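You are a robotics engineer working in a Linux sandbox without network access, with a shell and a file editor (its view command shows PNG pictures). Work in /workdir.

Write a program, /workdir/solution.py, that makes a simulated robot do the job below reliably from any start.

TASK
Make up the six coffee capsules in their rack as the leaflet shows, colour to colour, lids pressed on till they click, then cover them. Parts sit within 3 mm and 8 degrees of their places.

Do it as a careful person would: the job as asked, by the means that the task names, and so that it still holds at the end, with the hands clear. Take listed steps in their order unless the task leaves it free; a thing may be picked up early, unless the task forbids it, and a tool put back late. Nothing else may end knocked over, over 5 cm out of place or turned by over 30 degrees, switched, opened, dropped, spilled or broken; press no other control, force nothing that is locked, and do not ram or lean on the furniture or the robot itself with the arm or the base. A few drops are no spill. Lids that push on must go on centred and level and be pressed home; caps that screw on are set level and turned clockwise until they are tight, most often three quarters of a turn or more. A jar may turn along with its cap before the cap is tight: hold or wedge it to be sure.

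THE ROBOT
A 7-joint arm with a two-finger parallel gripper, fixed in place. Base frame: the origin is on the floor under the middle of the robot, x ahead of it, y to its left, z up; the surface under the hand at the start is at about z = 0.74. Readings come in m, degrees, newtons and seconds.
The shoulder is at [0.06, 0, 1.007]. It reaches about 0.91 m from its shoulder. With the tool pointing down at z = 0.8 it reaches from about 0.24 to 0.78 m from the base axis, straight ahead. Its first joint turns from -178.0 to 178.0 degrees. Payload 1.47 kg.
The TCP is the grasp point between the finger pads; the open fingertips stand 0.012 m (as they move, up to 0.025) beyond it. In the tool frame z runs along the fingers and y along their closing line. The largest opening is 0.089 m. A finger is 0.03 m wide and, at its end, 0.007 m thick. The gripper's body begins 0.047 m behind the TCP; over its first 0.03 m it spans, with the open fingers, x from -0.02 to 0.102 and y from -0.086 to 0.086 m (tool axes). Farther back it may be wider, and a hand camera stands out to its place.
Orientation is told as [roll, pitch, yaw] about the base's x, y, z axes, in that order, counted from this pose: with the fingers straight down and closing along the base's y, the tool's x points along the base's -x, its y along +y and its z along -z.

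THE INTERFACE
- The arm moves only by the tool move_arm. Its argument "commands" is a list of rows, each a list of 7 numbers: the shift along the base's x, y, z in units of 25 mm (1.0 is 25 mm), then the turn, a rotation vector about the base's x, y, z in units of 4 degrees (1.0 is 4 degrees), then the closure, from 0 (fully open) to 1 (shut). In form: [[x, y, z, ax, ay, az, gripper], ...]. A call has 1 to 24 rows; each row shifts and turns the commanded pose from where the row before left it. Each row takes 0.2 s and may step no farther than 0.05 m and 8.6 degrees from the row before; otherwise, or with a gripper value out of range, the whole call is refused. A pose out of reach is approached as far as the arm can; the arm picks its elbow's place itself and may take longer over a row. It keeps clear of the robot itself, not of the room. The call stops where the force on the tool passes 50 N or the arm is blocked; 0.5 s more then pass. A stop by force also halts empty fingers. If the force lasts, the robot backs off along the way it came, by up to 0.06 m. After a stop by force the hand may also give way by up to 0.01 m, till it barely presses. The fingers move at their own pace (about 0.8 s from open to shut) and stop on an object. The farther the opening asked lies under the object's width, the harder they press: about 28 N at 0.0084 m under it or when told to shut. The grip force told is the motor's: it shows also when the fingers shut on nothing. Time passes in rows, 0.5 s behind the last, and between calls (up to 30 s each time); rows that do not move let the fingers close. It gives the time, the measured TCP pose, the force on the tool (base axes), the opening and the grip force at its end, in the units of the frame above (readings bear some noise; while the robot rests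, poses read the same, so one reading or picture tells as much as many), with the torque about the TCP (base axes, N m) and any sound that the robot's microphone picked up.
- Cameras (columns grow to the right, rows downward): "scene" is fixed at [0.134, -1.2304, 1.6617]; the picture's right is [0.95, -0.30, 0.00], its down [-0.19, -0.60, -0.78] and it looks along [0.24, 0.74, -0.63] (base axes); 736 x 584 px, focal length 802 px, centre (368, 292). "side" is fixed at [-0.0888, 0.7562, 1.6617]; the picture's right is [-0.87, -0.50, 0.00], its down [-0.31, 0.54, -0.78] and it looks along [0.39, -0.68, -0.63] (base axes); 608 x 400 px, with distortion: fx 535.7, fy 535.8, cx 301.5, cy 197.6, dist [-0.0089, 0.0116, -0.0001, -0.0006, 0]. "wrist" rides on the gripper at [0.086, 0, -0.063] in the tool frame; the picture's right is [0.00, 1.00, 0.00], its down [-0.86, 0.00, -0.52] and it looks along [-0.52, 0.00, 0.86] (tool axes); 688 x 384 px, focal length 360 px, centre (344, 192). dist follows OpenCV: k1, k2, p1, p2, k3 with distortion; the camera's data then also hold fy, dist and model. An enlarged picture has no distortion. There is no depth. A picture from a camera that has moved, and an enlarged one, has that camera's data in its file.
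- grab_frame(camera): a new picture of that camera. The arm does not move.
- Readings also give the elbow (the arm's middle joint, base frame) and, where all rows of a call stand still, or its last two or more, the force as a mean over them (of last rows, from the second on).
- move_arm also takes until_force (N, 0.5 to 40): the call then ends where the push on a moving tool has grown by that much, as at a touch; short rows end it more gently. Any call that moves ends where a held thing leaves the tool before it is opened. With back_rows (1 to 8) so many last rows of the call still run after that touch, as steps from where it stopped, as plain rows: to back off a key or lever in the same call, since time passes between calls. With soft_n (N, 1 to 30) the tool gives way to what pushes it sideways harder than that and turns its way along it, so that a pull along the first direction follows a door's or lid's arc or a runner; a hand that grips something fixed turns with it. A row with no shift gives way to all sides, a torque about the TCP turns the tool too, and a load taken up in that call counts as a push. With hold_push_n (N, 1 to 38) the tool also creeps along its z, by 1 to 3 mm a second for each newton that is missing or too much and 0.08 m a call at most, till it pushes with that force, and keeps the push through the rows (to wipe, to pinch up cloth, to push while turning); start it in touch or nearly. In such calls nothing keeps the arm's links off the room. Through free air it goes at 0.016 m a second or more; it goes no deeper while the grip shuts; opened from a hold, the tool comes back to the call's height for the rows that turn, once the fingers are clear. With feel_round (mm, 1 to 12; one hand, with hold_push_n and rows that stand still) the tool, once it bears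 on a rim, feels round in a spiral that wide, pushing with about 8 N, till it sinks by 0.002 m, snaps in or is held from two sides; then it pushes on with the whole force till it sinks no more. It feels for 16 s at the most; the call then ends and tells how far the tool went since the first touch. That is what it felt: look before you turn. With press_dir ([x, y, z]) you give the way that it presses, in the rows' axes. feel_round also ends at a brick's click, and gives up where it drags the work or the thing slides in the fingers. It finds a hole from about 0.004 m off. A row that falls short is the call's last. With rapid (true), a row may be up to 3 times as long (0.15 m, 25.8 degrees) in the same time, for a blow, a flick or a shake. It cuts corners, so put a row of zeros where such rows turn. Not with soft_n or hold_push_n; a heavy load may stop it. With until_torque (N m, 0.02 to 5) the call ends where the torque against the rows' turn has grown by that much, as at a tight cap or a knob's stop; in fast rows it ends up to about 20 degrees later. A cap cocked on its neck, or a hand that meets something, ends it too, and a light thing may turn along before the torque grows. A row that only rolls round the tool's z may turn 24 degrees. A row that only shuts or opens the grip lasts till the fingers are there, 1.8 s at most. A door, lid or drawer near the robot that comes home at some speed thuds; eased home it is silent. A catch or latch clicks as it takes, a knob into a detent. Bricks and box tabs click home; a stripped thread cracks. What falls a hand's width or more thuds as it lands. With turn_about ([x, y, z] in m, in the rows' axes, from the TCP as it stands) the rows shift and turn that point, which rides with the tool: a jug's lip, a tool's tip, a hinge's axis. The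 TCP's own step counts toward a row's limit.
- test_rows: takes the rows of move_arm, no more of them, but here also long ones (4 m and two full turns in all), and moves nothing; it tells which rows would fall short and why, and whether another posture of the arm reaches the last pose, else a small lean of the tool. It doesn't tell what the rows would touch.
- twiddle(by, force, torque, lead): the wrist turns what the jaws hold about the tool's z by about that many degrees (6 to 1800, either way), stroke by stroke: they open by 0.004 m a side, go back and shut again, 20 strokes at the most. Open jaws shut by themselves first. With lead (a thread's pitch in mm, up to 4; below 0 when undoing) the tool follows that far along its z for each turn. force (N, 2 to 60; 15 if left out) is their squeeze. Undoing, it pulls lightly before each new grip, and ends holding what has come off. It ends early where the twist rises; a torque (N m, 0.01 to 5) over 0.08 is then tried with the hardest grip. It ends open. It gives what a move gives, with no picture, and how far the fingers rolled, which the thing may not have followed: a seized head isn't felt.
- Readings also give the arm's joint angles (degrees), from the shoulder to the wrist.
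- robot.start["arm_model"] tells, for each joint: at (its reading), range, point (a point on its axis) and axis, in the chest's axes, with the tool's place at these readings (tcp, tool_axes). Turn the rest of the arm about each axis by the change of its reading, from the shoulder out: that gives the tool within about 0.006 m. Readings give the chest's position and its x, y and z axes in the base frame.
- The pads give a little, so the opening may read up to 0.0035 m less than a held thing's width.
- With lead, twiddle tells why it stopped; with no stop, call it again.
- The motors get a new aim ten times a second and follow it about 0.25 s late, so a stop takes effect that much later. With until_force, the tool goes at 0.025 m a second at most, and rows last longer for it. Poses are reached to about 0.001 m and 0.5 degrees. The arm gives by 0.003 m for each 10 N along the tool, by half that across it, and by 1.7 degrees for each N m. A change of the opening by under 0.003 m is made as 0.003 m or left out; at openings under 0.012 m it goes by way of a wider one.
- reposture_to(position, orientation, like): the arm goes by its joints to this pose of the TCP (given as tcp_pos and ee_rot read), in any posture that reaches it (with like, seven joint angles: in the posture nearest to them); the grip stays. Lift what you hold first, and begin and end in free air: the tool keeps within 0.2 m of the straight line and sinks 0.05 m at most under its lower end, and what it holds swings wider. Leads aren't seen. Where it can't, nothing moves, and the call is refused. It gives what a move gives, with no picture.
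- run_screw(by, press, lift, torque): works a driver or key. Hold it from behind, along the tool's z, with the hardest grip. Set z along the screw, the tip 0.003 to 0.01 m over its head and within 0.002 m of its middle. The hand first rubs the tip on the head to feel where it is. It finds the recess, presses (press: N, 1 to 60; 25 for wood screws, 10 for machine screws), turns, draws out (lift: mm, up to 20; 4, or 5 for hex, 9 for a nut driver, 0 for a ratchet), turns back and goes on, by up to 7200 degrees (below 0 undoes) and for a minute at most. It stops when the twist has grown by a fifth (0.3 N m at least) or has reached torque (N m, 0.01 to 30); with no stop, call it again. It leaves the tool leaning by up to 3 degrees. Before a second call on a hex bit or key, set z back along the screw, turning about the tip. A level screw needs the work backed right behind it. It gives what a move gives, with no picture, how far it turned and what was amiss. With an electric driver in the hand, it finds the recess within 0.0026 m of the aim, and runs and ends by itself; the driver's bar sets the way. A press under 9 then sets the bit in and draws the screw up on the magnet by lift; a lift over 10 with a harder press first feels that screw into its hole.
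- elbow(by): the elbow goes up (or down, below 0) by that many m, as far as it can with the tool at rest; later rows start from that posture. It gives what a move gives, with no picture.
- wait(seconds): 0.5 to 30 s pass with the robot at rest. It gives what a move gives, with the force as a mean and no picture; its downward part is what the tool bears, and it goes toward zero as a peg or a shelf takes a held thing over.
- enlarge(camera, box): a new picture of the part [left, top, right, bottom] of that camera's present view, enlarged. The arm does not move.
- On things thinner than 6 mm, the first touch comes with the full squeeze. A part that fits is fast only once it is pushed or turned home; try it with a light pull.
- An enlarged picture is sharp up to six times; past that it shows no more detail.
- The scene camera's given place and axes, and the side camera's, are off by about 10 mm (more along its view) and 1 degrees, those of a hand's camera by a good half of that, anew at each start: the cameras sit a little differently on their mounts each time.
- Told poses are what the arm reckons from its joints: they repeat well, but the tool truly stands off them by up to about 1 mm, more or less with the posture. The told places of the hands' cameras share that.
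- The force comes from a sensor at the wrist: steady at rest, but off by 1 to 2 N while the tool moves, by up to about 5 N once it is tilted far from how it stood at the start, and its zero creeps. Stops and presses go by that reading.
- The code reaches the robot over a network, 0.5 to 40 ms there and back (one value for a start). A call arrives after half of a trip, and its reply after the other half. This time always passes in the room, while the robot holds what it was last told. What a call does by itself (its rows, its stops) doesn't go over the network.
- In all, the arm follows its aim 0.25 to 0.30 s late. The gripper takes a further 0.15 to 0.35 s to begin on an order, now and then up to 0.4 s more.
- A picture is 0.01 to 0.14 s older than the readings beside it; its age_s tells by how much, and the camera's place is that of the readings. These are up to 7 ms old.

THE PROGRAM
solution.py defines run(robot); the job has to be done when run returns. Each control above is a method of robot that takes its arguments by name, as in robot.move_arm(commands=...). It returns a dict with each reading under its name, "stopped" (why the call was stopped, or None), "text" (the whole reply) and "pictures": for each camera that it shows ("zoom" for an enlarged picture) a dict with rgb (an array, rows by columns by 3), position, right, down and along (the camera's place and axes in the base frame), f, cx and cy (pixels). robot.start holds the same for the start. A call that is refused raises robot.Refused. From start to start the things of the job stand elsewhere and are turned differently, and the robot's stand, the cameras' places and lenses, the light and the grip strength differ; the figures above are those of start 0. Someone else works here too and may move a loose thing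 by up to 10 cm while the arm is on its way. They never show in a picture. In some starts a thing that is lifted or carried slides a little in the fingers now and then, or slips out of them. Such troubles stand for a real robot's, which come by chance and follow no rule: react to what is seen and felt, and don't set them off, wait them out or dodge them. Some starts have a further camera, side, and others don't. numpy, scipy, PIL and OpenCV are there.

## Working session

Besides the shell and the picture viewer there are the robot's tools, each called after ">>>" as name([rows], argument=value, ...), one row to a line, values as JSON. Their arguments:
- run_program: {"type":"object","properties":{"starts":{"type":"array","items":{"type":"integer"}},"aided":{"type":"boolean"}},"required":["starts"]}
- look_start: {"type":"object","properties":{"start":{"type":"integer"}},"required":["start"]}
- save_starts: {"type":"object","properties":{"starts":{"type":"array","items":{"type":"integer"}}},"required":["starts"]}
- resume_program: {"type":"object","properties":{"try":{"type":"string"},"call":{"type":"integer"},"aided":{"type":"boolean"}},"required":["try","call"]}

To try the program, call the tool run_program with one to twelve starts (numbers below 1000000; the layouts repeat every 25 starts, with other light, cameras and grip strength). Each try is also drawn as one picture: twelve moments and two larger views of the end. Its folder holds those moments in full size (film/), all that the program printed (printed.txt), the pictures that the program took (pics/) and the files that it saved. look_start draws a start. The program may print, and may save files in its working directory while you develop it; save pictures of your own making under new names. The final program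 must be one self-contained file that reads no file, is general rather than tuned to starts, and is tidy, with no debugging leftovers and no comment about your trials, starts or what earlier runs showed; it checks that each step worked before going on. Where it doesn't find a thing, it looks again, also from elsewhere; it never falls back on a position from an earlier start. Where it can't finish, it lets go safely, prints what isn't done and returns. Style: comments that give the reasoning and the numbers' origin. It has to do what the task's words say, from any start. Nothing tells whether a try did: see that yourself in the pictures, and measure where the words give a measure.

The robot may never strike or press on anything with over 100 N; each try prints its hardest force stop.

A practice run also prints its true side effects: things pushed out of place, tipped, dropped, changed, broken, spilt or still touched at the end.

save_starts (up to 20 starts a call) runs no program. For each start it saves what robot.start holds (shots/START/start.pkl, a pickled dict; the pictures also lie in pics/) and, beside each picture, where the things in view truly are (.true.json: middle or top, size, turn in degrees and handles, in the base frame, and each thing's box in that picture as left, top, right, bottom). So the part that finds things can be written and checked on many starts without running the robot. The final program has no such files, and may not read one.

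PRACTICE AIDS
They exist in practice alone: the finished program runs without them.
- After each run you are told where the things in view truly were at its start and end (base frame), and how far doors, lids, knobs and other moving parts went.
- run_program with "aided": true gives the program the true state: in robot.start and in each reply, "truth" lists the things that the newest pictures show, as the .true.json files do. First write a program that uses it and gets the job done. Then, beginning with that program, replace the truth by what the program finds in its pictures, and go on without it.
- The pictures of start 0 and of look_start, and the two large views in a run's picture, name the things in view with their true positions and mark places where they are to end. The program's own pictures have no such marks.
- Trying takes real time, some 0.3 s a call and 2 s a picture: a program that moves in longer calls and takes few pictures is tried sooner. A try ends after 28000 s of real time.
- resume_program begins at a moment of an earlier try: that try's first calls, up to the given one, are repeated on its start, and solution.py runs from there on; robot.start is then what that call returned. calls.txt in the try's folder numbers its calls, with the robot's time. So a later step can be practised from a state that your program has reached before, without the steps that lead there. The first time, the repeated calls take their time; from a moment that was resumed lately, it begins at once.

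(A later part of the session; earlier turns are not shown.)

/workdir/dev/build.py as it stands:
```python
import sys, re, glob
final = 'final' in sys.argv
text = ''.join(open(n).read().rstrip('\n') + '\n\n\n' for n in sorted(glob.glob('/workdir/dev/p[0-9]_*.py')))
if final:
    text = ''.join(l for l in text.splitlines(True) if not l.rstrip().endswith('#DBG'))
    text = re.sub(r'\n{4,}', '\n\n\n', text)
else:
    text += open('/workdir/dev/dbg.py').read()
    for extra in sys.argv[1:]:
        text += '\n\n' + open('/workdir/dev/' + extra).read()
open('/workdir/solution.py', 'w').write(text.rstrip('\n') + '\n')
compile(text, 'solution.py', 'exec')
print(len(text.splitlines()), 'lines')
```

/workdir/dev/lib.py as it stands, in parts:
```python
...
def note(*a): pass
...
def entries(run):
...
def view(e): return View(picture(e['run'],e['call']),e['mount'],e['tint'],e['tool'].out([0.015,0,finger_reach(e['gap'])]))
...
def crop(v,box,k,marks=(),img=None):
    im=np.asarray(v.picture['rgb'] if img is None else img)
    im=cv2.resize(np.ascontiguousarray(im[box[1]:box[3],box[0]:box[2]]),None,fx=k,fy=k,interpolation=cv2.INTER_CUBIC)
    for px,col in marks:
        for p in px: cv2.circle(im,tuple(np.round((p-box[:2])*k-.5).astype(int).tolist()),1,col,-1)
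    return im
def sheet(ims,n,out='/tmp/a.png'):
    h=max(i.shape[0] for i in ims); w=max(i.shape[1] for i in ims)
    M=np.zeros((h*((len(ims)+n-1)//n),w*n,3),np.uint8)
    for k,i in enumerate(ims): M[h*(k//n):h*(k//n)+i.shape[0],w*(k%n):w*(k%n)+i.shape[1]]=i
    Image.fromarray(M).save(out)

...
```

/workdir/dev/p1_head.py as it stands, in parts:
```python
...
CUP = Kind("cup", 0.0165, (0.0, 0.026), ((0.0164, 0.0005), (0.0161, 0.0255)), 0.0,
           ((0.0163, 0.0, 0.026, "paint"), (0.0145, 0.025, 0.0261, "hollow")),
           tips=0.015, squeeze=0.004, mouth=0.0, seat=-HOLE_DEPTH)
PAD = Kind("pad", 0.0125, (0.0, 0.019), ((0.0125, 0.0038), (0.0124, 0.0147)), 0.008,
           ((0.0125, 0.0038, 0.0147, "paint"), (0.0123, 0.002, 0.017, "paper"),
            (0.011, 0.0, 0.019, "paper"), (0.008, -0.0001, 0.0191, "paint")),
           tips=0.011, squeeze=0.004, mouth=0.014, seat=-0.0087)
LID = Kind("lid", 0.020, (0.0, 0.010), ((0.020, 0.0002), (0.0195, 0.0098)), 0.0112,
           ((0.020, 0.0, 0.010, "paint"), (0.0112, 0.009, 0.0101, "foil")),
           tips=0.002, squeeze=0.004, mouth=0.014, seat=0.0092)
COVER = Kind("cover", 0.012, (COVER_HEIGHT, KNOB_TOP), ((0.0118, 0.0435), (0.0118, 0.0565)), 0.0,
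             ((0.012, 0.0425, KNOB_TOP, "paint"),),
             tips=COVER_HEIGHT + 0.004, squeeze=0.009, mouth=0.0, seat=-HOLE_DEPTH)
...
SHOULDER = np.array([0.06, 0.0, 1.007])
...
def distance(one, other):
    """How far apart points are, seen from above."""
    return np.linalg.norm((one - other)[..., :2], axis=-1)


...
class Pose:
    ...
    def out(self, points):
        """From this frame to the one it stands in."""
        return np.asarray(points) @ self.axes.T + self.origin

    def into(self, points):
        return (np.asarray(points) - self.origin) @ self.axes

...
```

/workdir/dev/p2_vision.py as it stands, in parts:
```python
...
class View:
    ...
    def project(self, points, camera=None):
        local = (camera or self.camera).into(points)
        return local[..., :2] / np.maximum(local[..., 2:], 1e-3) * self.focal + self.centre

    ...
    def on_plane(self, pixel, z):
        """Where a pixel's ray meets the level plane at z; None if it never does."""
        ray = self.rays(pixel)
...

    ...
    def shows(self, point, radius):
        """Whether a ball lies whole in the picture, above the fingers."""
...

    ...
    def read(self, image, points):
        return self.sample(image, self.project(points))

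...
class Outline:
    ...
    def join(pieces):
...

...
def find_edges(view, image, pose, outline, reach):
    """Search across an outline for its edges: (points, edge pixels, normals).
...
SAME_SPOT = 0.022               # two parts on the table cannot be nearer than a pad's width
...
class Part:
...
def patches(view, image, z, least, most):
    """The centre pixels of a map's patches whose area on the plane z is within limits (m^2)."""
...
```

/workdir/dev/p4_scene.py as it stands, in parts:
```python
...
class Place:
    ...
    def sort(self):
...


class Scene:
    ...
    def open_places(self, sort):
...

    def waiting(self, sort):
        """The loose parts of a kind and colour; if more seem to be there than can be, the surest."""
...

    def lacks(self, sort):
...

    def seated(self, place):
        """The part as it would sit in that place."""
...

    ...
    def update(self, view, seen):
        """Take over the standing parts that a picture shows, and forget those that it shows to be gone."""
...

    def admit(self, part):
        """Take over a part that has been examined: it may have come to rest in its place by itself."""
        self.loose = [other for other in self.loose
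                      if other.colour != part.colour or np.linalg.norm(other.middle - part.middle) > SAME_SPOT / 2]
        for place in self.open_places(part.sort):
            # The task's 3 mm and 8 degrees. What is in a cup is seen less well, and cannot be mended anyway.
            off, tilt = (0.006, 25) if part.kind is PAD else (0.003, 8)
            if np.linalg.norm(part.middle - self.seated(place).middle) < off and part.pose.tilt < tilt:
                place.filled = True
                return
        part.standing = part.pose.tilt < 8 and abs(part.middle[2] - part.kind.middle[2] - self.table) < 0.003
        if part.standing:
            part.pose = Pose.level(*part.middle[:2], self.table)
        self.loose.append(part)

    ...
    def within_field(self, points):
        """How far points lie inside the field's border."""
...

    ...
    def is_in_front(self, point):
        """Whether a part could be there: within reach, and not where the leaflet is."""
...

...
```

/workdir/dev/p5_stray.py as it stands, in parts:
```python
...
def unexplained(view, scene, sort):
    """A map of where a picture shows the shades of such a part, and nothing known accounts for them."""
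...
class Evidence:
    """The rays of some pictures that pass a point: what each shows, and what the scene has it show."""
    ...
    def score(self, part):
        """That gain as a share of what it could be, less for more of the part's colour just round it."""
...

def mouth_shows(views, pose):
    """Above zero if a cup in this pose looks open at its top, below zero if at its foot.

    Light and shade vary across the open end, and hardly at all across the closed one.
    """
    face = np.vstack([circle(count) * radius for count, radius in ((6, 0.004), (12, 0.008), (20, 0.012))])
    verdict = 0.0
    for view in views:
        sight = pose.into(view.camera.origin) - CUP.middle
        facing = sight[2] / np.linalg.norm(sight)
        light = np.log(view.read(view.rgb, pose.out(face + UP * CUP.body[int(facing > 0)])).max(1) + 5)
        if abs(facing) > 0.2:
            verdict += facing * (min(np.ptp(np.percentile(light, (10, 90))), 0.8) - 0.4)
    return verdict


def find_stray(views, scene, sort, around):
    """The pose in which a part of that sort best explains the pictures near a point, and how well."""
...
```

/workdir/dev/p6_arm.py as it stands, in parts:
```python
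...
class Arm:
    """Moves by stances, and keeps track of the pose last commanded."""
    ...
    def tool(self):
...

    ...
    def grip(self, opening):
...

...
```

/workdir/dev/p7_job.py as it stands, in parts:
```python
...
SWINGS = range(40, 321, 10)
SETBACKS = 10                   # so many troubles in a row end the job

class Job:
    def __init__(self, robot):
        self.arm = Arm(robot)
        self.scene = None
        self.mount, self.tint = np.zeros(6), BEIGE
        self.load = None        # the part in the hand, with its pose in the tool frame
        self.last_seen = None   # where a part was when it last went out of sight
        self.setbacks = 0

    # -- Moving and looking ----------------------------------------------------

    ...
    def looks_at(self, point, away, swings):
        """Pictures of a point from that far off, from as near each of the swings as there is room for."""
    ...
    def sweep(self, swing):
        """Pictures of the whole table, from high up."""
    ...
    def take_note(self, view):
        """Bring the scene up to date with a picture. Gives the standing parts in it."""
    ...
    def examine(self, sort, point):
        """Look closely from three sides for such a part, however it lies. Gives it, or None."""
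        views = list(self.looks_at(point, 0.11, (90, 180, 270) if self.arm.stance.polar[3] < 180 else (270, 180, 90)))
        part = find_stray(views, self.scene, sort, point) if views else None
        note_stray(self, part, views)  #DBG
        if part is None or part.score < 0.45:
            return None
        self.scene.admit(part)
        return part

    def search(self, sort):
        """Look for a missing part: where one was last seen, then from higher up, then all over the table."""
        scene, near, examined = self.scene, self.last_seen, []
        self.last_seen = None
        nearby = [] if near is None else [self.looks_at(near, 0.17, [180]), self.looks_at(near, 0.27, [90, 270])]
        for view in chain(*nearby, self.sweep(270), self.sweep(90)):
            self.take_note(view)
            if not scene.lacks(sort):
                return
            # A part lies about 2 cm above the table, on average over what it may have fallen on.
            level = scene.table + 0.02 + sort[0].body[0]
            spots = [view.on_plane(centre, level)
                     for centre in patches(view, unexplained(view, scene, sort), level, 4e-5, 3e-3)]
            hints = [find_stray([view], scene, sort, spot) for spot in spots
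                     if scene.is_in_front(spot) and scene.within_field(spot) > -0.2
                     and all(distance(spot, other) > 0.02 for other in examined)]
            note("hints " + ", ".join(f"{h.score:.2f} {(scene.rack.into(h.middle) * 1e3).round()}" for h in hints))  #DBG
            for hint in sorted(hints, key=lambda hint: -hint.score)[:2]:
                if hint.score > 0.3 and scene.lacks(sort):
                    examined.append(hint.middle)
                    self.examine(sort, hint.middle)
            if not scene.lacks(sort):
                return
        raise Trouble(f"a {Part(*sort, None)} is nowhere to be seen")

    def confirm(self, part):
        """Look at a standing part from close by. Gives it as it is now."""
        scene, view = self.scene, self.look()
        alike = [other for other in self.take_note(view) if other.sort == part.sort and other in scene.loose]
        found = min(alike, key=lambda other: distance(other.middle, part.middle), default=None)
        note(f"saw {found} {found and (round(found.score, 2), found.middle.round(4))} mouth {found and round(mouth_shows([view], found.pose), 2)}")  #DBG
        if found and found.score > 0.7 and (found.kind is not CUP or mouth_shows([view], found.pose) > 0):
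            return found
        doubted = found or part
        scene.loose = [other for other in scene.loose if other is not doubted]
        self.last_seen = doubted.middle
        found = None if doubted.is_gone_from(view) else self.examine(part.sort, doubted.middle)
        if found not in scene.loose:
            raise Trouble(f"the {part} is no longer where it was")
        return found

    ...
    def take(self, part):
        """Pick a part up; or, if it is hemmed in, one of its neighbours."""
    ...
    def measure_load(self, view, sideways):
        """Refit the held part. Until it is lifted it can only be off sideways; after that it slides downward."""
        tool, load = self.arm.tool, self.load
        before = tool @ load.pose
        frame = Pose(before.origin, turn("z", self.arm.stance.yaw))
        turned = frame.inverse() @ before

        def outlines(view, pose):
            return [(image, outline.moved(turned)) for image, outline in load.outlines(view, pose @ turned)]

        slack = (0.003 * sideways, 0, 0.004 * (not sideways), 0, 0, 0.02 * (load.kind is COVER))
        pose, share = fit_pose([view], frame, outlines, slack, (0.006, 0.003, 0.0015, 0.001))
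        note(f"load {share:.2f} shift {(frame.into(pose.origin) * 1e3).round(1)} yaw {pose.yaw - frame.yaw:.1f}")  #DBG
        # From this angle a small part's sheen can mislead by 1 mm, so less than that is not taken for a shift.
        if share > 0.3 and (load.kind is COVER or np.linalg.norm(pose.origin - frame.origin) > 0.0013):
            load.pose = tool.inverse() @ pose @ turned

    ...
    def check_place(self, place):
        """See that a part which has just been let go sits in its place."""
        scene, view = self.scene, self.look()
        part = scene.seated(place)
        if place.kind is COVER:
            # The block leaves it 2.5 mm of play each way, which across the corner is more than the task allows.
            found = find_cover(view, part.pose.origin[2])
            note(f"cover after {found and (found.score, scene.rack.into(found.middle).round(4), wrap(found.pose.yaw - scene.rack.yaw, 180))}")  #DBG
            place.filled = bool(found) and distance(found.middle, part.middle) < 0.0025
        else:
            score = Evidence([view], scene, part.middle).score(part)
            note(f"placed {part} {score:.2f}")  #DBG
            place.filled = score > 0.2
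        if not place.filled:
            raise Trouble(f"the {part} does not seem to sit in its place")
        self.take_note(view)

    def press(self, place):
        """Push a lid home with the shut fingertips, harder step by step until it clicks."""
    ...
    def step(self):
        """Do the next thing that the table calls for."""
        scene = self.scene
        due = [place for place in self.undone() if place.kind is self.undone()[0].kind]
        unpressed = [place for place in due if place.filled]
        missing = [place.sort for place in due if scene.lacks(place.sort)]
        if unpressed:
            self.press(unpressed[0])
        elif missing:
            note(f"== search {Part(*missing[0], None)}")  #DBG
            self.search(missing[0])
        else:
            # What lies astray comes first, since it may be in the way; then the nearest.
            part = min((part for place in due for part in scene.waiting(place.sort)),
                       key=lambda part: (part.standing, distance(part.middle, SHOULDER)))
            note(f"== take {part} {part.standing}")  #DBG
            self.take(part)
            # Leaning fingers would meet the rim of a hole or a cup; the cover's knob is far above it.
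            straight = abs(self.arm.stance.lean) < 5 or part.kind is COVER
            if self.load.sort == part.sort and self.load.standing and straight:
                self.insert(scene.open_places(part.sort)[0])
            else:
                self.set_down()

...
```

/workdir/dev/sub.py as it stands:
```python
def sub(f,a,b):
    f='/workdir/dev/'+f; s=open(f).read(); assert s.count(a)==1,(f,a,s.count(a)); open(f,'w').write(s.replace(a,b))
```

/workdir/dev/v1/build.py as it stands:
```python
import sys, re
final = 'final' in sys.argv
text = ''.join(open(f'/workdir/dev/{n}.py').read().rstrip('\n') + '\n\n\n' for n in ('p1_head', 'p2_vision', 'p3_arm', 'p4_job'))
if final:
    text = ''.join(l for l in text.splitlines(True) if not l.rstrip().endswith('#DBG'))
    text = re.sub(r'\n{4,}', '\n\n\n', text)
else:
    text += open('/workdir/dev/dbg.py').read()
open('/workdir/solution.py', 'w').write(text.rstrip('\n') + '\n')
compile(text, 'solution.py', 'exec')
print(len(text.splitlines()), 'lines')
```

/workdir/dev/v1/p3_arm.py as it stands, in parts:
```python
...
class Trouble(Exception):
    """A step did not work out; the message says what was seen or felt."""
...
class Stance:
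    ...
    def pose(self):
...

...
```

```bash
cd /workdir/dev && cat > chaos.py <<'E'
_follow, _pick, _carry, _init = Arm.follow, Job.pick, Job.carry, Job.__init__
CH = dict(job=None, plan=None, rng=None, count=0)
RATES = {CUP: 0.3, PAD: 0.35, LID: 0.4, COVER: 0.7}
SEED = 1

def init(self, robot):
    _init(self, robot)
    CH.update(job=self, rng=np.random.default_rng([SEED, int(abs(robot.start['tcp_pos'][1]) * 1e4)]))

def pick(self, part, grasp):
    CH['plan'] = None
    _pick(self, part, grasp)
    if part.standing and CH['rng'].random() < RATES[part.kind] and CH['count'] < 9:
        CH['plan'] = CH['rng'].choice(['late', 'late', 'down', 'any'])

def follow(self, stances, **options):
    job, plan, rng = CH['job'], CH['plan'], CH['rng']
    caller = [sys._getframe(k).f_code.co_name for k in (2, 3)]
    n = len(stances)
    if job.load and plan and (('carry' in caller and plan != 'down' and n > 2) or (plan == 'down' and 'lower' in caller)):
        k = int(rng.integers(0, n)) if plan == 'any' else int(rng.integers(0, 4)) if plan == 'down' else max(n - int(rng.integers(2, 7)), 0)
        CH['plan'] = None; CH['count'] += 1
        _follow(self, stances[:k], **options)
        opening = self.opening
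        self.opening = job.load.kind.width + 0.015
        _follow(self, stances[k:k + 4] or stances[-1:], **options)
        self.grip(self.opening); self.grip(opening)
        note(f"CHAOS {plan} dropped {job.load} at {(job.scene.rack.into(self.tool.origin) * 1e3).round()}")
        raise Trouble("chaos")
    return _follow(self, stances, **options)

Arm.follow, Job.pick, Job.__init__ = follow, pick, init
E
python3 build.py chaos.py
cat > sm.sh <<'E'
#!/bin/bash
# short summary of the troubles in runs
for r in "$@"; do echo "=== $r: $(tail -1 /workdir/runs/$r/printed.txt | cut -c1-100)"; grep -h "CHAOS\|TROUBLE\|^\[[0-9]*\] stray\|take.*False" /workdir/runs/$r/dev.txt | grep -v "TROUBLE chaos" | sed 's/array//; s/; the commanded pose is now the measured one//; s/  */ /g' | cut -c1-135; done
E
chmod +x sm.sh
```

```text
1909 lines
```

>>> run_program(starts=[1,3,9], aided=true)

```text
start 1: the program ran to its end; ended at 746 s after 573 calls; force stops 0; side effects: none; picture: runs/019_start1/film.png
truly, at the start (base frame, m): red capsule cup middle [0.36, 0.279, 0.753], turned 36.0 degrees; red coffee pad middle [0.462, 0.367, 0.749], turned 4.0 degrees; red capsule cup middle [0.565, 0.23, 0.753], turned 74.0 degrees; red coffee pad middle [0.274, -0.027, 0.749], turned 11.0 degrees; gold capsule cup middle [0.423, 0.155, 0.753], turned 134.0 degrees; gold coffee pad middle [0.326, 0.426, 0.749], turned 52.0 degrees; gold capsule cup middle [0.321, 0.196, 0.753], turned 31.0 degrees; gold coffee pad middle [0.527, 0.175, 0.749], turned -168.0 degrees; teal capsule cup middle [0.514, 0.369, 0.753], turned -106.0 degrees; teal coffee pad middle [0.294, 0.077, 0.749], turned 153.0 degrees; teal capsule cup middle [0.249, 0.22, 0.753], turned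 59.0 degrees; teal coffee pad middle [0.565, -0.036, 0.749], turned 67.0 degrees; clear cover middle [0.537, -0.283, 0.769], turned 179.0 degrees; red capsule lid middle [0.394, -0.451, 0.745], turned 83.0 degrees; red capsule lid middle [0.305, -0.113, 0.745], turned -89.0 degrees; gold capsule lid middle [0.375, -0.311, 0.745], turned 89.0 degrees
truly, at the end (base frame, m): red capsule cup middle [0.476, 0.017, 0.763], turned -48.0 degrees; red coffee pad middle [0.414, 0.015, 0.763], turned -31.0 degrees; red capsule cup middle [0.415, 0.016, 0.763], turned 49.0 degrees; red coffee pad middle [0.475, 0.017, 0.763], turned 24.0 degrees; gold capsule cup middle [0.416, -0.05, 0.763], turned 102.0 degrees; gold coffee pad middle [0.417, -0.05, 0.763], turned -27.0 degrees; gold capsule cup middle [0.476, -0.05, 0.763], turned -10.0 degrees; gold coffee pad middle [0.476, -0.05, 0.763], turned 163.0 degrees; teal capsule cup middle [0.416, -0.115, 0.763], turned -61.0 degrees; teal coffee pad middle [0.474, -0.115, 0.763], turned 114.0 degrees; teal capsule cup middle [0.475, -0.116, 0.763], turned -4.0 degrees; teal coffee pad middle [0.416, -0.115, 0.763], turned 56.0 degrees; clear cover middle [0.446, -0.051, 0.779], turned -90.0 degrees; red capsule lid middle [0.415, 0.016, 0.775], turned 139.0 degrees; red capsule lid middle [0.476, 0.017, 0.775], turned -63.0 degrees; gold capsule lid middle [0.476, -0.05, 0.775], turned 119.0 degrees
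Setback: chaos.
Setback: chaos.
Setback: chaos.
Setback: chaos.
Setback: chaos.
Setback: chaos.
Done: six cups, pads and clicked lids are in the rack, under the cover.

start 3: the program ran to its end; ended at 794 s after 623 calls; force stops 0; side effects: none; picture: runs/019_start3/film.png
truly, at the start (base frame, m): red capsule cup middle [0.562, 0.318, 0.753], turned -134.0 degrees; red coffee pad middle [0.354, 0.283, 0.749], turned 160.0 degrees; red capsule cup middle [0.412, -0.03, 0.753], turned 23.0 degrees; red coffee pad middle [0.596, -0.147, 0.749], turned 32.0 degrees; gold capsule cup middle [0.357, 0.03, 0.753], turned -14.0 degrees; gold coffee pad middle [0.458, 0.314, 0.749], turned -147.0 degrees; gold capsule cup middle [0.475, 0.204, 0.753], turned -136.0 degrees; gold coffee pad middle [0.648, 0.236, 0.749], turned 112.0 degrees; teal capsule cup middle [0.655, 0.41, 0.753], turned 163.0 degrees; teal coffee pad middle [0.459, 0.401, 0.749], turned 147.0 degrees; teal capsule cup middle [0.407, 0.31, 0.753], turned -10.0 degrees; teal coffee pad middle [0.381, 0.138, 0.749], turned 152.0 degrees; clear cover middle [0.753, -0.283, 0.769], turned 125.0 degrees; red capsule lid middle [0.534, -0.17, 0.745], turned -144.0 degrees; red capsule lid middle [0.415, -0.105, 0.745], turned -81.0 degrees; gold capsule lid middle [0.437, -0.171, 0.745], turned -117.0 degrees
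truly, at the end (base frame, m): red capsule cup middle [0.515, 0.066, 0.763], turned -158.0 degrees; red coffee pad middle [0.575, 0.065, 0.763], turned -150.0 degrees; red capsule cup middle [0.575, 0.066, 0.763], turned 35.0 degrees; red coffee pad middle [0.515, 0.066, 0.763], turned 56.0 degrees; gold capsule cup middle [0.575, 0.0, 0.763], turned -16.0 degrees; gold coffee pad middle [0.576, 0.0, 0.763], turned 120.0 degrees; gold capsule cup middle [0.515, 0.0, 0.763], turned -163.0 degrees; gold coffee pad middle [0.515, -0.001, 0.763], turned 49.0 degrees; teal capsule cup middle [0.515, -0.066, 0.763], turned 135.0 degrees; teal coffee pad middle [0.516, -0.066, 0.763], turned 94.0 degrees; teal capsule cup middle [0.576, -0.066, 0.763], turned -52.0 degrees; teal coffee pad middle [0.575, -0.066, 0.763], turned 117.0 degrees; clear cover middle [0.753, -0.283, 0.769], turned 125.0 degrees; red capsule lid middle [0.534, -0.17, 0.745], turned -144.0 degrees; red capsule lid middle [0.415, -0.105, 0.745], turned -81.0 degrees; gold capsule lid middle [0.437, -0.171, 0.745], turned -117.0 degrees
Setback: chaos.
Setback: chaos.
Setback: move_arm was refused (row 1 steps farther than a row can; nothing moved).
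Setback: chaos.
Setback: chaos.
Setback: a gold pad is nowhere to be seen.
Setback: a gold pad is nowhere to be seen.
Setback: a gold pad is nowhere to be seen.
Setback: a gold pad is nowhere to be seen.
Setback: a gold pad is nowhere to be seen.
Setback: a gold pad is nowhere to be seen.
Setback: a gold pad is nowhere to be seen.
Setback: a gold pad is nowhere to be seen.
Setback: a gold pad is nowhere to be seen.
Not done: gold pad, teal lid, gold lid, red lid, teal lid, gold lid, red lid, cover.

start 9: the program ran to its end; ended at 777 s after 624 calls; force stops 0; side effects: none; picture: runs/019_start9/film.png
truly, at the start (base frame, m): red capsule cup middle [0.387, 0.506, 0.753], turned -23.0 degrees; red coffee pad middle [0.466, 0.365, 0.749], turned -121.0 degrees; red capsule cup middle [0.394, 0.415, 0.753], turned 119.0 degrees; red coffee pad middle [0.592, 0.232, 0.749], turned 173.0 degrees; gold capsule cup middle [0.394, 0.211, 0.753], turned 84.0 degrees; gold coffee pad middle [0.33, -0.034, 0.749], turned 161.0 degrees; gold capsule cup middle [0.364, 0.084, 0.753], turned -139.0 degrees; gold coffee pad middle [0.535, 0.46, 0.749], turned 140.0 degrees; teal capsule cup middle [0.623, 0.094, 0.753], turned 26.0 degrees; teal coffee pad middle [0.618, 0.306, 0.749], turned -140.0 degrees; teal capsule cup middle [0.433, 0.287, 0.753], turned -77.0 degrees; teal coffee pad middle [0.585, 0.393, 0.749], turned -29.0 degrees; clear cover middle [0.67, -0.211, 0.769], turned -84.0 degrees; red capsule lid middle [0.518, -0.225, 0.745], turned 63.0 degrees; red capsule lid middle [0.33, 0.199, 0.745], turned -76.0 degrees; gold capsule lid middle [0.467, -0.148, 0.745], turned 137.0 degrees
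truly, at the end (base frame, m): red capsule cup middle [0.465, 0.117, 0.763], turned -65.0 degrees; red coffee pad middle [0.523, 0.115, 0.763], turned -154.0 degrees; red capsule cup middle [0.525, 0.116, 0.763], turned 88.0 degrees; red coffee pad middle [0.464, 0.116, 0.763], turned -176.0 degrees; gold capsule cup middle [0.525, 0.05, 0.763], turned 57.0 degrees; gold coffee pad middle [0.524, 0.049, 0.763], turned -108.0 degrees; gold capsule cup middle [0.465, 0.05, 0.763], turned -91.0 degrees; gold coffee pad middle [0.464, 0.051, 0.763], turned 104.0 degrees; teal capsule cup middle [0.466, -0.016, 0.763], turned 3.0 degrees; teal coffee pad middle [0.526, -0.016, 0.763], turned 167.0 degrees; teal capsule cup middle [0.526, -0.016, 0.763], turned -115.0 degrees; teal coffee pad middle [0.466, -0.016, 0.763], turned 10.0 degrees; clear cover middle [0.495, 0.05, 0.779], turned -90.0 degrees; red capsule lid middle [0.465, 0.117, 0.775], turned 105.0 degrees; red capsule lid middle [0.525, 0.116, 0.775], turned -98.0 degrees; gold capsule lid middle [0.465, 0.05, 0.775], turned 164.0 degrees
Setback: chaos.
Setback: chaos.
Setback: chaos.
Setback: chaos.
Setback: chaos.
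Setback: chaos.
Setback: chaos.
Setback: chaos.
Setback: chaos.
Done: six cups, pads and clicked lids are in the rack, under the cover.
```

```bash
cd /workdir/dev && ./sm.sh 019_start1 019_start3 019_start9
```

```text
=== 019_start1: Done: six cups, pads and clicked lids are in the rack, under the cover.
[105] CHAOS late dropped red cup at [31. 66. 86.]
[115] stray red cup 0.91 at [ 48. 127. -6.] tilt 90 mouth 0.24 truth (([-0.8, -0.4, 1.5]), 90)
[115] == take red cup False
[175] CHAOS late dropped teal cup at [-75. -41. 86.]
[185] stray teal cup 0.80 at [-147. -1. -7.] tilt 87 mouth 0.24 truth (([0.3, 0.2, 2.1]), 90)
[185] == take teal cup False
[230] CHAOS any dropped red pad at [32. 92. 82.]
[343] CHAOS down dropped red lid at [31. 66. 49.]
[354] stray red lid 0.92 at [31. 67. 13.] tilt 2 mouth 0.14 truth (([ 0.1, -0.3, 1.5]), 0)
[487] CHAOS late dropped gold lid at [-56. -3. 72.]
[529] CHAOS any dropped cover at [ 34. -48. 112.]
[539] stray cover 0.61 at [ 45. -83. 45.] tilt 0 mouth 1.03 truth (([ -5.6, 4.4, -18.2]), 19)
[539] == take cover False
=== 019_start3: Not done: gold pad, teal lid, gold lid, red lid, teal lid, gold lid, red lid, cover.
[110] CHAOS late dropped teal cup at [ 30. -66. 86.]
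[120] stray teal cup 0.83 at [109. -56. -10.] tilt 5 mouth 1.12 truth (([0.5, 1.6, 1. ]), 0)
[162] stray teal cup 0.94 at [110. 409. -10.] tilt 2 mouth 1.19 truth (([0.1, 1.7, 1. ]), 0)
[172] CHAOS any dropped teal cup at [ 18. 362. 75.]
[216] TROUBLE move_arm was refused (row 1 steps farther than a row can; nothing moved) (tool in rack [-24. 194. 82.])
[231] CHAOS late dropped red pad at [30. 66. 81.]
[318] CHAOS down dropped gold pad at [-31. 0. 54.]
[329] stray gold pad 0.40 at [-29. -1. 3.] tilt 12 mouth 1.04 truth (([-1. , 0.5, -1.5]), 0)
[365] TROUBLE a gold pad is nowhere to be seen (tool in rack [-242. -420. 357.])
[400] TROUBLE a gold pad is nowhere to be seen (tool in rack [-242. -419. 358.])
[430] TROUBLE a gold pad is nowhere to be seen (tool in rack [-243. -419. 357.])
[460] TROUBLE a gold pad is nowhere to be seen (tool in rack [-243. -418. 358.])
[495] TROUBLE a gold pad is nowhere to be seen (tool in rack [-243. -420. 358.])
[525] TROUBLE a gold pad is nowhere to be seen (tool in rack [-243. -420. 358.])
[555] TROUBLE a gold pad is nowhere to be seen (tool in rack [-242. -419. 358.])
[590] TROUBLE a gold pad is nowhere to be seen (tool in rack [-242. -419. 358.])
[620] TROUBLE a gold pad is nowhere to be seen (tool in rack [-243. -419. 358.])
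=== 019_start9: Done: six cups, pads and clicked lids are in the rack, under the cover.
[66] CHAOS down dropped gold cup at [30. 0. 62.]
[77] stray gold cup 0.94 at [33. 0. 5.] tilt 35 mouth 0.32 truth (([-0.9, 0.7, 2.3]), 28)
[77] == take gold cup False
[146] CHAOS any dropped red cup at [-10. 182. 85.]
[193] CHAOS any dropped teal cup at [ 27. -154. 85.]
[206] stray teal cup 0.88 at [ 57. -125. -5.] tilt 21 mouth 1.05 truth (([ 0.2, -0.2, 0.3]), 20)
[263] CHAOS any dropped gold pad at [ -78. -142. 82.]
[278] CHAOS late dropped gold pad at [56. 2. 82.]
[299] CHAOS any dropped gold pad at [97. -4. 82.]
[316] CHAOS down dropped gold pad at [30. -0. 59.]
[327] stray gold pad 0.61 at [28. -0. 1.] tilt 14 mouth 0.99 truth (([1.8, 0.3, 0.1]), 0)
[355] CHAOS any dropped red pad at [-30. 67. 82.]
[402] CHAOS late dropped teal pad at [-31. -65. 82.]
```

```bash
cd /workdir/runs/019_start3 && sed -n '/^\[209\]/,/^\[219\]/p' dev.txt | cut -c1-150;  sed -n '/^\[213\]/,/^\[218\]/p' calls_dev.txt | cut -c1-150; grep -h "eased\|again" ../019*/dev.txt | cut -c1-110; sed -n '/^\[529\]/,$p' ../019_start1/dev.txt | cut -c1-130
```

```text
[213] t 286.6 rows 1 {} p [0.3546, 0.2824, 0.7755] rot [0.3, 0.0, -136.1] F [0.1, -0.3, 0.2] T [0.04, 0.01, -0.01] gap 0.0248 18.0 q [27.5, 10.1, 15.7
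[215] t 288.1 rows 4 {} p [0.3544, 0.2823, 0.8439] rot [0.3, 0.0, -136.1] F [0.1, -0.1, -0.2] T [0.01, 0.01, -0.02] gap 0.0248 18.1 q [26.7, -0.5, 17.
[216] t 290.1 rows 9 {} p [0.5213, 0.1937, 0.844] rot [-0.2, -0.1, -157.3] F [0.2, -0.3, 0.2] T [0.04, 0.02, -0.01] gap 0.0213 0.0 q [16.2, 15.2, 6.8,
[217] t 291.1 rows 2 {} p [0.5209, 0.1938, 0.9296] rot [-0.2, -0.1, -157.4] F [0.0, -0.3, -0.3] T [0.03, 0.01, -0.01] gap 0.0405 0.0 q [15.8, 7.9, 7.2
[218] t 291.9 rows 1 {} p [0.5277, 0.197, 0.9294] rot [-0.1, -0.1, -157.4] F [-0.1, -0.2, 0.0] T [0.01, -0.02, -0.02] gap 0.0405 0.2 q [15.9, 9.3, 7.2
[57] eased teal cup short 0.0 force [-1.2  0.   3.6] torque [0.04 0.03 0.  ]
[159] eased red cup short -0.7 force [-0.8 -0.2  4.1] torque [-0.07  0.05  0.01]
[214] eased teal cup short -0.1 force [ 1.3 -1.4  4.5] torque [ 0.12  0.01 -0.02]
[406] eased teal lid short -0.4 force [ 0.4 -0.2  2.6] torque [ 0.03 -0.01  0.01]
[503] eased gold lid short 0.0 force [-0.4  0.3  3.6] torque [-0.01 -0.02  0.  ]
[56] eased gold cup short 10.0 force [-1.5  0.   6.4] torque [-0.06 -0.03 -0.01]
[60] again gold cup short 9.9
[61] eased gold cup short 0.8 force [-0.5 -0.8  4.9] torque [-0.05  0.07 -0.01]
[94] eased gold cup short -0.4 force [-0.4 -0.3  5.4] torque [ 0.09  0.04 -0.01]
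[105] eased gold cup short 9.0 force [-0.3  0.   5. ] torque [ 0.12 -0.01  0.01]
[109] again gold cup short 8.8
[110] eased gold cup short 8.3 force [0.1 0.1 4.8] torque [-0.03  0.03  0.01]
[114] again gold cup short 0.0
[529] CHAOS any dropped cover at [ 34. -48. 112.]
[529] TROUBLE chaos (tool in rack [ 34. -48. 112.])
[529] == search cover
[529]    stance [-13.202, 0.438, 0.929, 180.0, 0.0] cost 0.0 room 0.122
[532] hints 0.65 [ 40. -83.  35.]
[532]    stance [-15.125, 0.445, 0.907, 97.867, 0.0] cost 1.6 room 0.100
[535]    stance [-17.258, 0.43, 0.907, 180.0, 0.0] cost 0.0 room 0.100
[537]    stance [-19.39, 0.445, 0.907, 262.133, 0.0] cost 1.6 room 0.100
[539] stray cover 0.61 at [ 45. -83.  45.] tilt 0 mouth 1.03 truth (array([ -5.6,   4.4, -18.2]), 19)
[539] == take cover False
[539]    stance [-17.059, 0.451, 0.831, 180.0, 0.0] cost 0.0 room 0.025
[545]    stance [-37.414, 0.541, 0.812, 180.0, -0.1] cost 0.6 room 0.143
[552] == search cover
[552]    stance [-37.437, 0.549, 0.959, 180.0, 0.0] cost 0.0 room 0.229
[555] == take cover True
[555]    stance [-37.547, 0.542, 0.806, 180.0, 0.0] cost 0.0 room 0.140
[558] saw cover (1.0, array([ 0.4902, -0.33  ,  0.7868])) mouth -0.01
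[558]    stance [-37.486, 0.542, 0.806, 180.0, 0.0] cost 0.0 room 0.140
[562]    truth pick: off [1.  0.7 0.5] tilt 0
[562] load 0.29 shift [0.3 0.  0. ] yaw 0.4
[563]    stance [-7.333, 0.39, 0.873, 212.169, 0.0] cost 0.3 room 0.066
[565]    truth insert: off [ 1.1 -0.6  0.4] tilt 0
[565] load 0.26 shift [0.  0.  0.2] yaw -0.1
[567] touch cover short -0.4 of 12.0
[571] cover after (1.0, array([ 0.0001, -0.0003,  0.0353]), -0.4885883047032138)
```

```bash
cd /workdir/dev; grep -h -A8 "saw cover" ../runs/01[5-9]*/dev.txt | grep "load\|truth insert\|touch" | cut -d' ' -f2- | paste - - - - | cut -c1-170 | sed 's/  */ /g'; cat > t_held2.py <<'E'
exec(open('/workdir/dev/lib.py').read())
ims=[]
for run in ('019_start1','016_start4'):
    for e in entries(run):
        if e['name']!='cover' or e['tag'] not in('pick','insert'): continue
        v=view(e); pose=e['tool']@e['held']; c=Part(COVER,'wood',pose); marks=[]
        for im,o in c.outlines(v,pose):
            pts,ed,n=find_edges(v,im,pose,o,0.002); marks+=[(v.project(pose.out(o.points)),(255,0,0)),(ed,(0,255,0))]
        ims.append(crop(v,np.array([0,0,688,384]),1,marks))
sheet(ims[-4:],2)
E
python3 t_held2.py
```

```text
load 0.58 shift [0.2 0. 0. ] yaw -0.0	 truth insert: off [1.2 0.8 0.2] tilt 0	load 0.59 shift [ 0. 0. -0.1] yaw 0.1	touch cover short -0.1 of 12.0
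load 0.35 shift [ 0.2 -0. 0. ] yaw 0.0	 truth insert: off [ 0.4 -0.5 1.1] tilt 0	load 0.27 shift [0. 0. 1.] yaw -0.4	touch cover short -0.5 of 12.0
load 0.33 shift [-0.2 0. 0. ] yaw 0.4	 truth insert: off [1.5 1.3 0.5] tilt 0	load 0.47 shift [0. 0. 1.6] yaw -0.2	touch cover short 0.6 of 12.0
load 0.58 shift [ 0.6 -0. 0. ] yaw 0.2	 truth insert: off [ 0.9 -1.2 0.4] tilt 0	load 0.54 shift [ 0. 0. -0.2] yaw 0.1	touch cover short -0.5 of 12.0
load 0.55 shift [-0.2 -0. 0. ] yaw 0.1	 truth insert: off [0.3 0.2 0.6] tilt 0	load 0.38 shift [0. 0. 0.4] yaw 0.0	touch cover short 0.2 of 12.0
load 0.50 shift [0.5 0. 0. ] yaw -0.1	 truth insert: off [ 0.4 -0.1 0.8] tilt 0	load 0.29 shift [ 0. 0. -0.3] yaw -0.4	touch cover short -0.5 of 12.0
load 0.55 shift [-0.3 0. 0. ] yaw 0.1	 truth insert: off [0.2 0.7 0.6] tilt 0	load 0.31 shift [0. 0. 0.5] yaw 0.0	touch cover short 0.0 of 12.0
load 0.34 shift [ 0.1 -0. 0. ] yaw 0.2	 truth insert: off [-0.5 0.5 1.5] tilt 0	load 0.41 shift [ 0. 0. -0.1] yaw -0.0	touch cover short -0.1 of 12.0
load 0.55 shift [0.7 0. 0. ] yaw 0.1	 truth insert: off [-0.2 -0.1 0.6] tilt 0	load 0.42 shift [0. 0. 0.2] yaw 0.1	touch cover short 0.1 of 12.0
load 0.33 shift [-0. -0. 0.] yaw 0.1	 truth insert: off [ 0.6 -0. -5.1] tilt 0	load 0.30 shift [ 0. 0. -5.6] yaw -1.9	touch cover short 17.6 of 12.0
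load 0.33 shift [ 1.1 -0. 0. ] yaw -0.6	 truth insert: off [-0.7 -0.4 0.2] tilt 0	load 0.29 shift [ 0. 0. -0.5] yaw 1.8	touch cover short -0.4 of 12.0
load 0.48 shift [ 1.3 -0. 0. ] yaw -0.1	load 0.29 shift [0.3 0. 0. ] yaw 0.4	 truth insert: off [ 1.1 -0.6 0.4] tilt 0	load 0.26 shift [0. 0. 0.2] yaw -0.1
touch cover short -0.4 of 12.0	load 0.40 shift [ 0.1 -0. 0. ] yaw -0.1	 truth insert: off [ 0.7 -0.3 0. ] tilt 0	load 0.33 shift [ 0. 0. -0.3] yaw 0.7
touch cover short 0.5 of 12.0			
```

View /tmp/a.png

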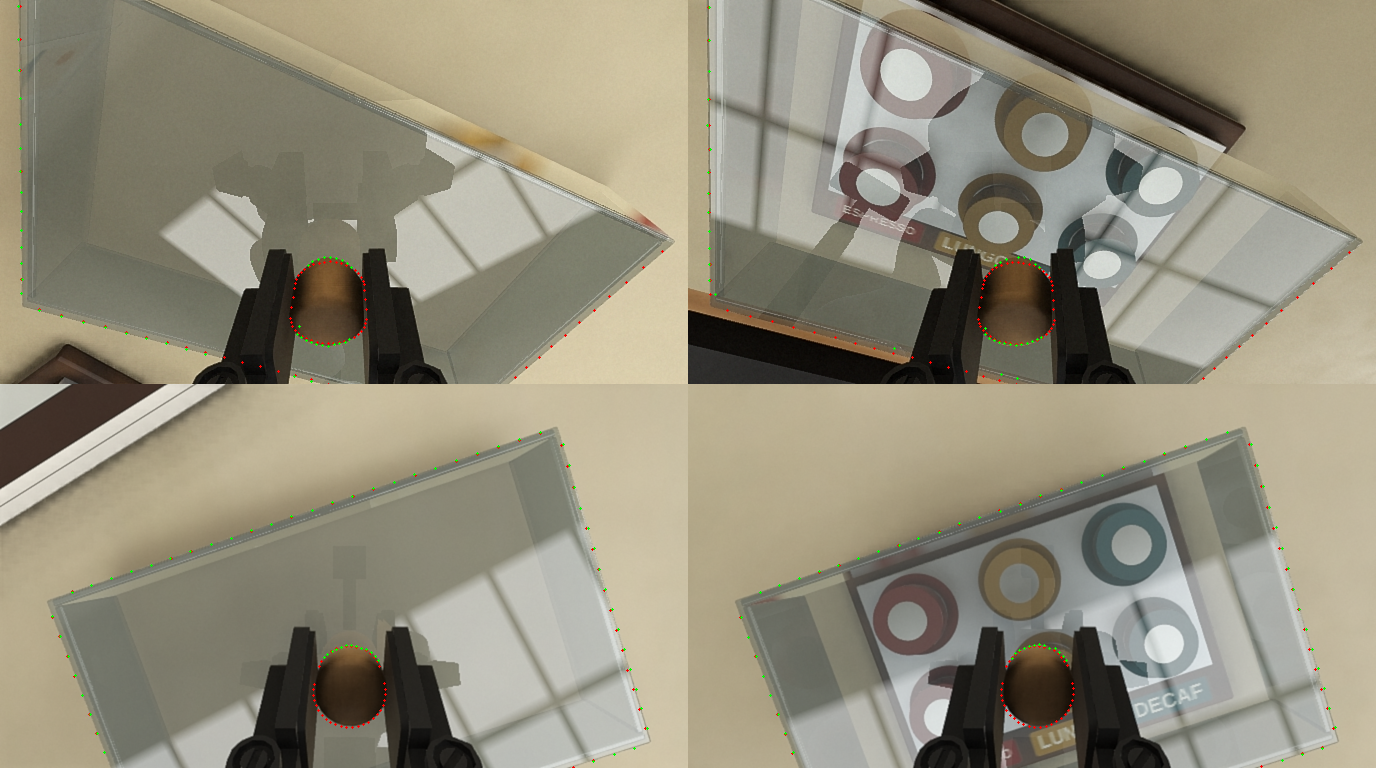

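```bash
cd /workdir/runs; f=$(grep -l "cover short 17.6" 01*/dev.txt); echo $f; sed -n '/saw cover/,$p' $f | cut -c1-130; cd ../dev; cat >> t_held2.py <<'E'
ims=[]
for e in entries(sys.argv[1]):
        if e['name']!='cover' or e['tag'] not in('pick','insert'): continue
        v=view(e); pose=e['tool']@e['held']; c=Part(COVER,'wood',pose); marks=[]
        print(e['call'],pose.yaw%180,[t for t in e['truth'] if 'cover' in t['name']])
        for im,o in c.outlines(v,pose):
            pts,ed,n=find_edges(v,im,pose,o,0.006); marks+=[(v.project(pose.out(o.points)),(255,0,0)),(ed,(0,255,0))]
        ims.append(crop(v,np.array([0,0,688,384]),1,marks))
sheet(ims[-4:],2)
E
python3 t_held2.py $(dirname $f)
```

```text
017_start8/dev.txt
[479] saw cover (1.0, array([0.6708, 0.2249, 0.7864])) mouth -0.02
[479]    stance [20.21, 0.651, 0.805, 180.0, 0.0] cost 0.0 room 0.084
[483]    truth pick: off [-0.2 -0.1  0.9] tilt 0
[483] load 0.33 shift [-0. -0.  0.] yaw 0.1
[484]    stance [38.953, 0.555, 0.873, 244.442, 0.2] cost 0.6 room 0.066
[486]    truth insert: off [ 0.6 -0.  -5.1] tilt 0
[486] load 0.30 shift [ 0.   0.  -5.6] yaw -1.9
[487] touch cover short 17.6 of 12.0
[488] eased cover short 17.6 force [ 0.2 -0.4  3.5]
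[490]    truth insert: off [-0.1  0.4 -4.8] tilt 1
[490] load 0.38 shift [ 0.   0.  -5.9] yaw -2.1
[493] touch cover short -0.1 of 12.0
[497] cover after (1.0, array([-0.0001,  0.0007,  0.0353]), -0.21766627491327029)
483 141.9486742081734 [{'name': 'clear cover', 'centre': [0.671, 0.225, 0.769], 'size': [0.201, 0.125, 0.058], 'yaw': 52.0, 'tilt': 0, 'foot_top_z': [0.74, 0.798]}]
486 45.01673066198077 [{'name': 'clear cover', 'centre': [0.492, 0.349, 0.831], 'size': [0.201, 0.125, 0.058], 'yaw': 133.0, 'tilt': 0, 'foot_top_z': [0.802, 0.86]}]
490 45.41803235607608 [{'name': 'clear cover', 'centre': [0.492, 0.349, 0.829], 'size': [0.201, 0.125, 0.058], 'yaw': 133.0, 'tilt': 1, 'foot_top_z': [0.799, 0.859]}]
```

View /tmp/a.png

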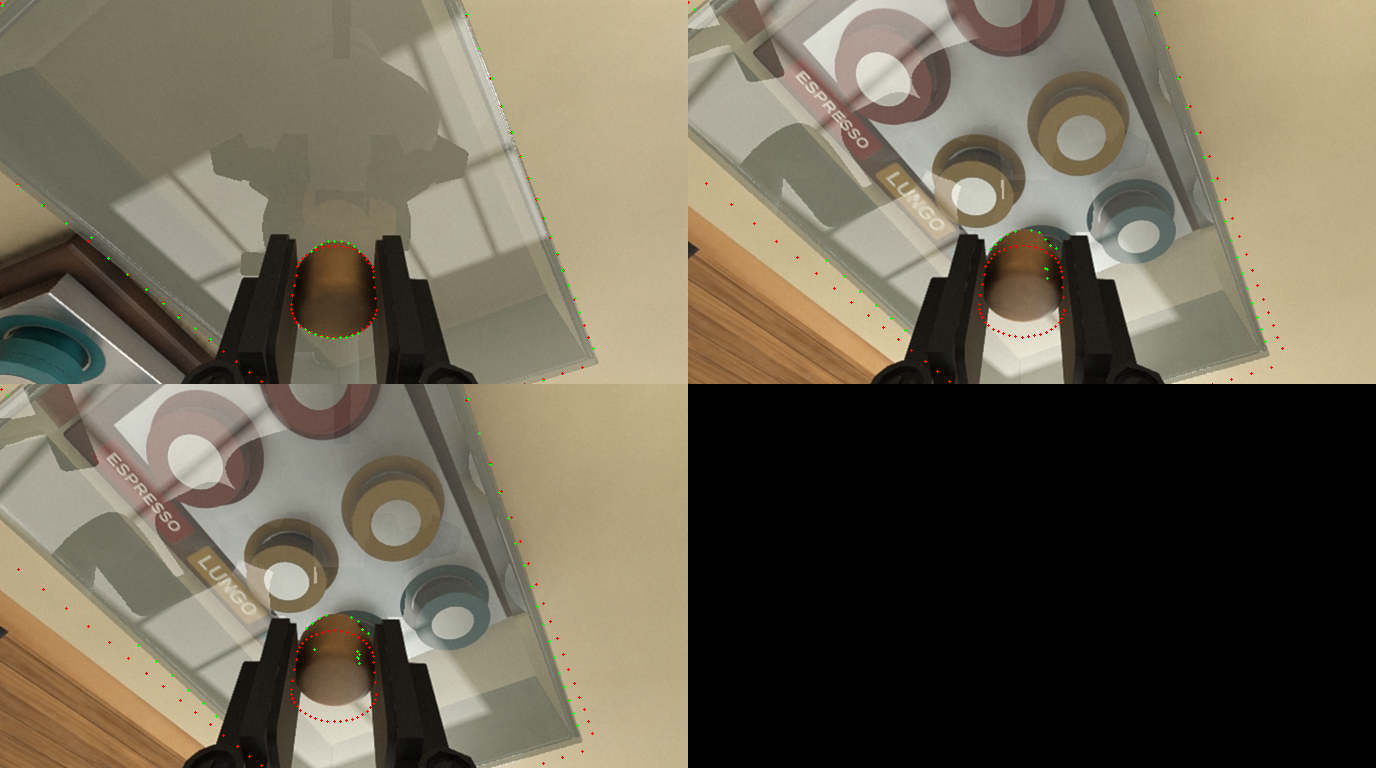

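```bash
cd /workdir/dev && python3 - <<'E'
from sub import sub
sub('p7_job.py','(0.006, 0.003, 0.0015, 0.001))','(0.007, 0.005, 0.003, 0.0015, 0.001))')
sub('p7_job.py','if share > 0.3 and (load.kind is COVER','if share > 0.2 and (load.kind is COVER')
sub('p7_job.py','0.02 * (load.kind is COVER))','0.04 * (load.kind is COVER))')
sub('p4_scene.py','''    def admit(self, part):
        """Take over a part that has been examined: it may have come to rest in its place by itself."""
        self.loose = [other for other in self.loose
                      if other.colour != part.colour or np.linalg.norm(other.middle - part.middle) > SAME_SPOT / 2]
        for place in self.open_places(part.sort):
            # The task's 3 mm and 8 degrees. What is in a cup is seen less well, and cannot be mended anyway.
            off, tilt = (0.006, 25) if part.kind is PAD else (0.003, 8)
            if np.linalg.norm(part.middle - self.seated(place).middle) < off and part.pose.tilt < tilt:
                place.filled = True
                return
''','''    def place_of(self, part):
        """The open place in which a part sits, or None."""
        # The task's 3 mm and 8 degrees. A pad is seen less well in its cup, but has no room to sit badly so deep.
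        off, tilt = (0.006, 25) if part.kind is PAD else (0.003, 8)
        return next((place for place in self.open_places(part.sort) if part.pose.tilt < tilt
                     and np.linalg.norm(part.middle - self.seated(place).middle) < off), None)

    def admit(self, part):
        """Take over a part that has been examined: it may have come to rest in its place by itself."""
        self.loose = [other for other in self.loose
                      if other.colour != part.colour or np.linalg.norm(other.middle - part.middle) > SAME_SPOT / 2]
        place = self.place_of(part)
        if place:
            place.filled = True
            return
''')
sub('p5_stray.py','''def mouth_shows(''','''def seen_seated(view, scene, place):
    """The part in that place, scored by how well it would agree with a picture: about -1 if it is not there."""
    part = scene.seated(place)
    return replace(part, score=Evidence([view], scene, part.middle).score(part))


def mouth_shows(''')
sub('p7_job.py','''        if part is None or part.score < 0.45:
''','''        if part is None or part.score < (FAINT if self.scene.place_of(part) else PLAIN):
''')
sub('p7_job.py','''            score = Evidence([view], scene, part.middle).score(part)
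            note(f"placed {part} {score:.2f}")  #DBG
            place.filled = score > 0.2
''','''            note(f"placed {part} {seen_seated(view, scene, place).score:.2f}")  #DBG
            place.filled = seen_seated(view, scene, place).score > FAINT
''')
sub('p7_job.py','''SETBACKS = 10 ''','''PLAIN, FAINT = 0.45, 0.15       # scores that a part in the open reaches, and one half hidden in the rack
SETBACKS = 10 ''')
s=open('p7_job.py').read()
a=s.index('    def search(self'); b=s.index('    def confirm(')
s=s[:a]+'''    def hints(self, view, sort):
        """Where a picture suggests that such a part may be, the likeliest first."""
        scene = self.scene
        # A part lies about 2 cm above the table, on average over what it may have fallen on.
        level = scene.table + 0.02 + sort[0].body[0]
        spots = [view.on_plane(centre, level)
                 for centre in patches(view, unexplained(view, scene, sort), level, 4e-5, 3e-3)]
        hints = [find_stray([view], scene, sort, spot) for spot in spots
                 if scene.is_in_front(spot) and scene.within_field(spot) > -0.2]
        hints += [seen_seated(view, scene, place) for place in scene.open_places(sort)
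                  if view.shows(scene.seated(place).middle, sort[0].radius)]
        note("hints " + ", ".join(f"{h.score:.2f} {(scene.rack.into(h.middle) * 1e3).round()}" for h in hints))  #DBG
        return [hint.middle for hint in sorted(hints, key=lambda hint: -hint.score) if hint.score > FAINT]

    def search(self, sort):
        """Look for a missing part: where one was last seen, from higher up, at the rack, all over the table."""
        scene, near, examined = self.scene, self.last_seen, []
        self.last_seen = None
        nearby = [] if near is None else [self.looks_at(near, 0.17, [180]), self.looks_at(near, 0.27, [90, 270])]
        for view in chain(*nearby, self.looks_at(scene.rack.origin, 0.2, [180]), self.sweep(270), self.sweep(90)):
            self.take_note(view)
            for hint in self.hints(view, sort)[:3] if scene.lacks(sort) else []:
                if scene.lacks(sort) and all(distance(hint, other) > 0.015 for other in examined):
                    examined.append(hint)
                    self.examine(sort, hint)
            if not scene.lacks(sort):
                self.lost.discard(sort)
                return
        self.lost.add(sort)
        raise Trouble(f"a {Part(*sort, None)} is nowhere to be seen")

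'''+s[b:]
open('p7_job.py','w').write(s)
sub('p7_job.py','''        self.setbacks = 0

''','''        self.lost = set()       # the sorts of part that a search did not turn up
        self.setbacks = 0

''')
sub('p7_job.py','''        missing = [place.sort for place in due if scene.lacks(place.sort)]
        if unpressed:
            self.press(unpressed[0])
        elif missing:''','''        waiting = [part for place in due for part in scene.waiting(place.sort)]
        # After a search in vain the other parts go first, since they may hide the lost one.
        missing = [place.sort for place in due if scene.lacks(place.sort) and not (waiting and place.sort in self.lost)]
        if unpressed:
            self.press(unpressed[0])
        elif missing:''')
sub('p7_job.py','''            part = min((part for place in due for part in scene.waiting(place.sort)),
                       key=lambda part: (part.standing, distance(part.middle, SHOULDER)))''','''            part = min(waiting, key=lambda part: (part.standing, distance(part.middle, SHOULDER)))''')
sub('chaos.py','''        _follow(self, stances[:k], **options)
''','''        if not _follow(self, stances[:k], **options):
            return False
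''')
sub('chaos.py','SEED = 1','SEED = 2')
sub('chaos.py','RATES = {CUP: 0.3, PAD: 0.35, LID: 0.4, COVER: 0.7}','RATES = {CUP: 0.3, PAD: 0.3, LID: 0.55, COVER: 0.7}')
sub('chaos.py',"CH['count'] < 9","CH['count'] < 13")
sub('chaos.py','''raise Trouble("chaos")''','''raise Trouble("chaos")''')
open('chaos.py','a').write('''

_print = print
def print(*a, **k):
    if k or 'Setback' not in a[0]:
        _print(*a, **k)
''')
E
python3 build.py chaos.py
```

```text
1935 lines
```

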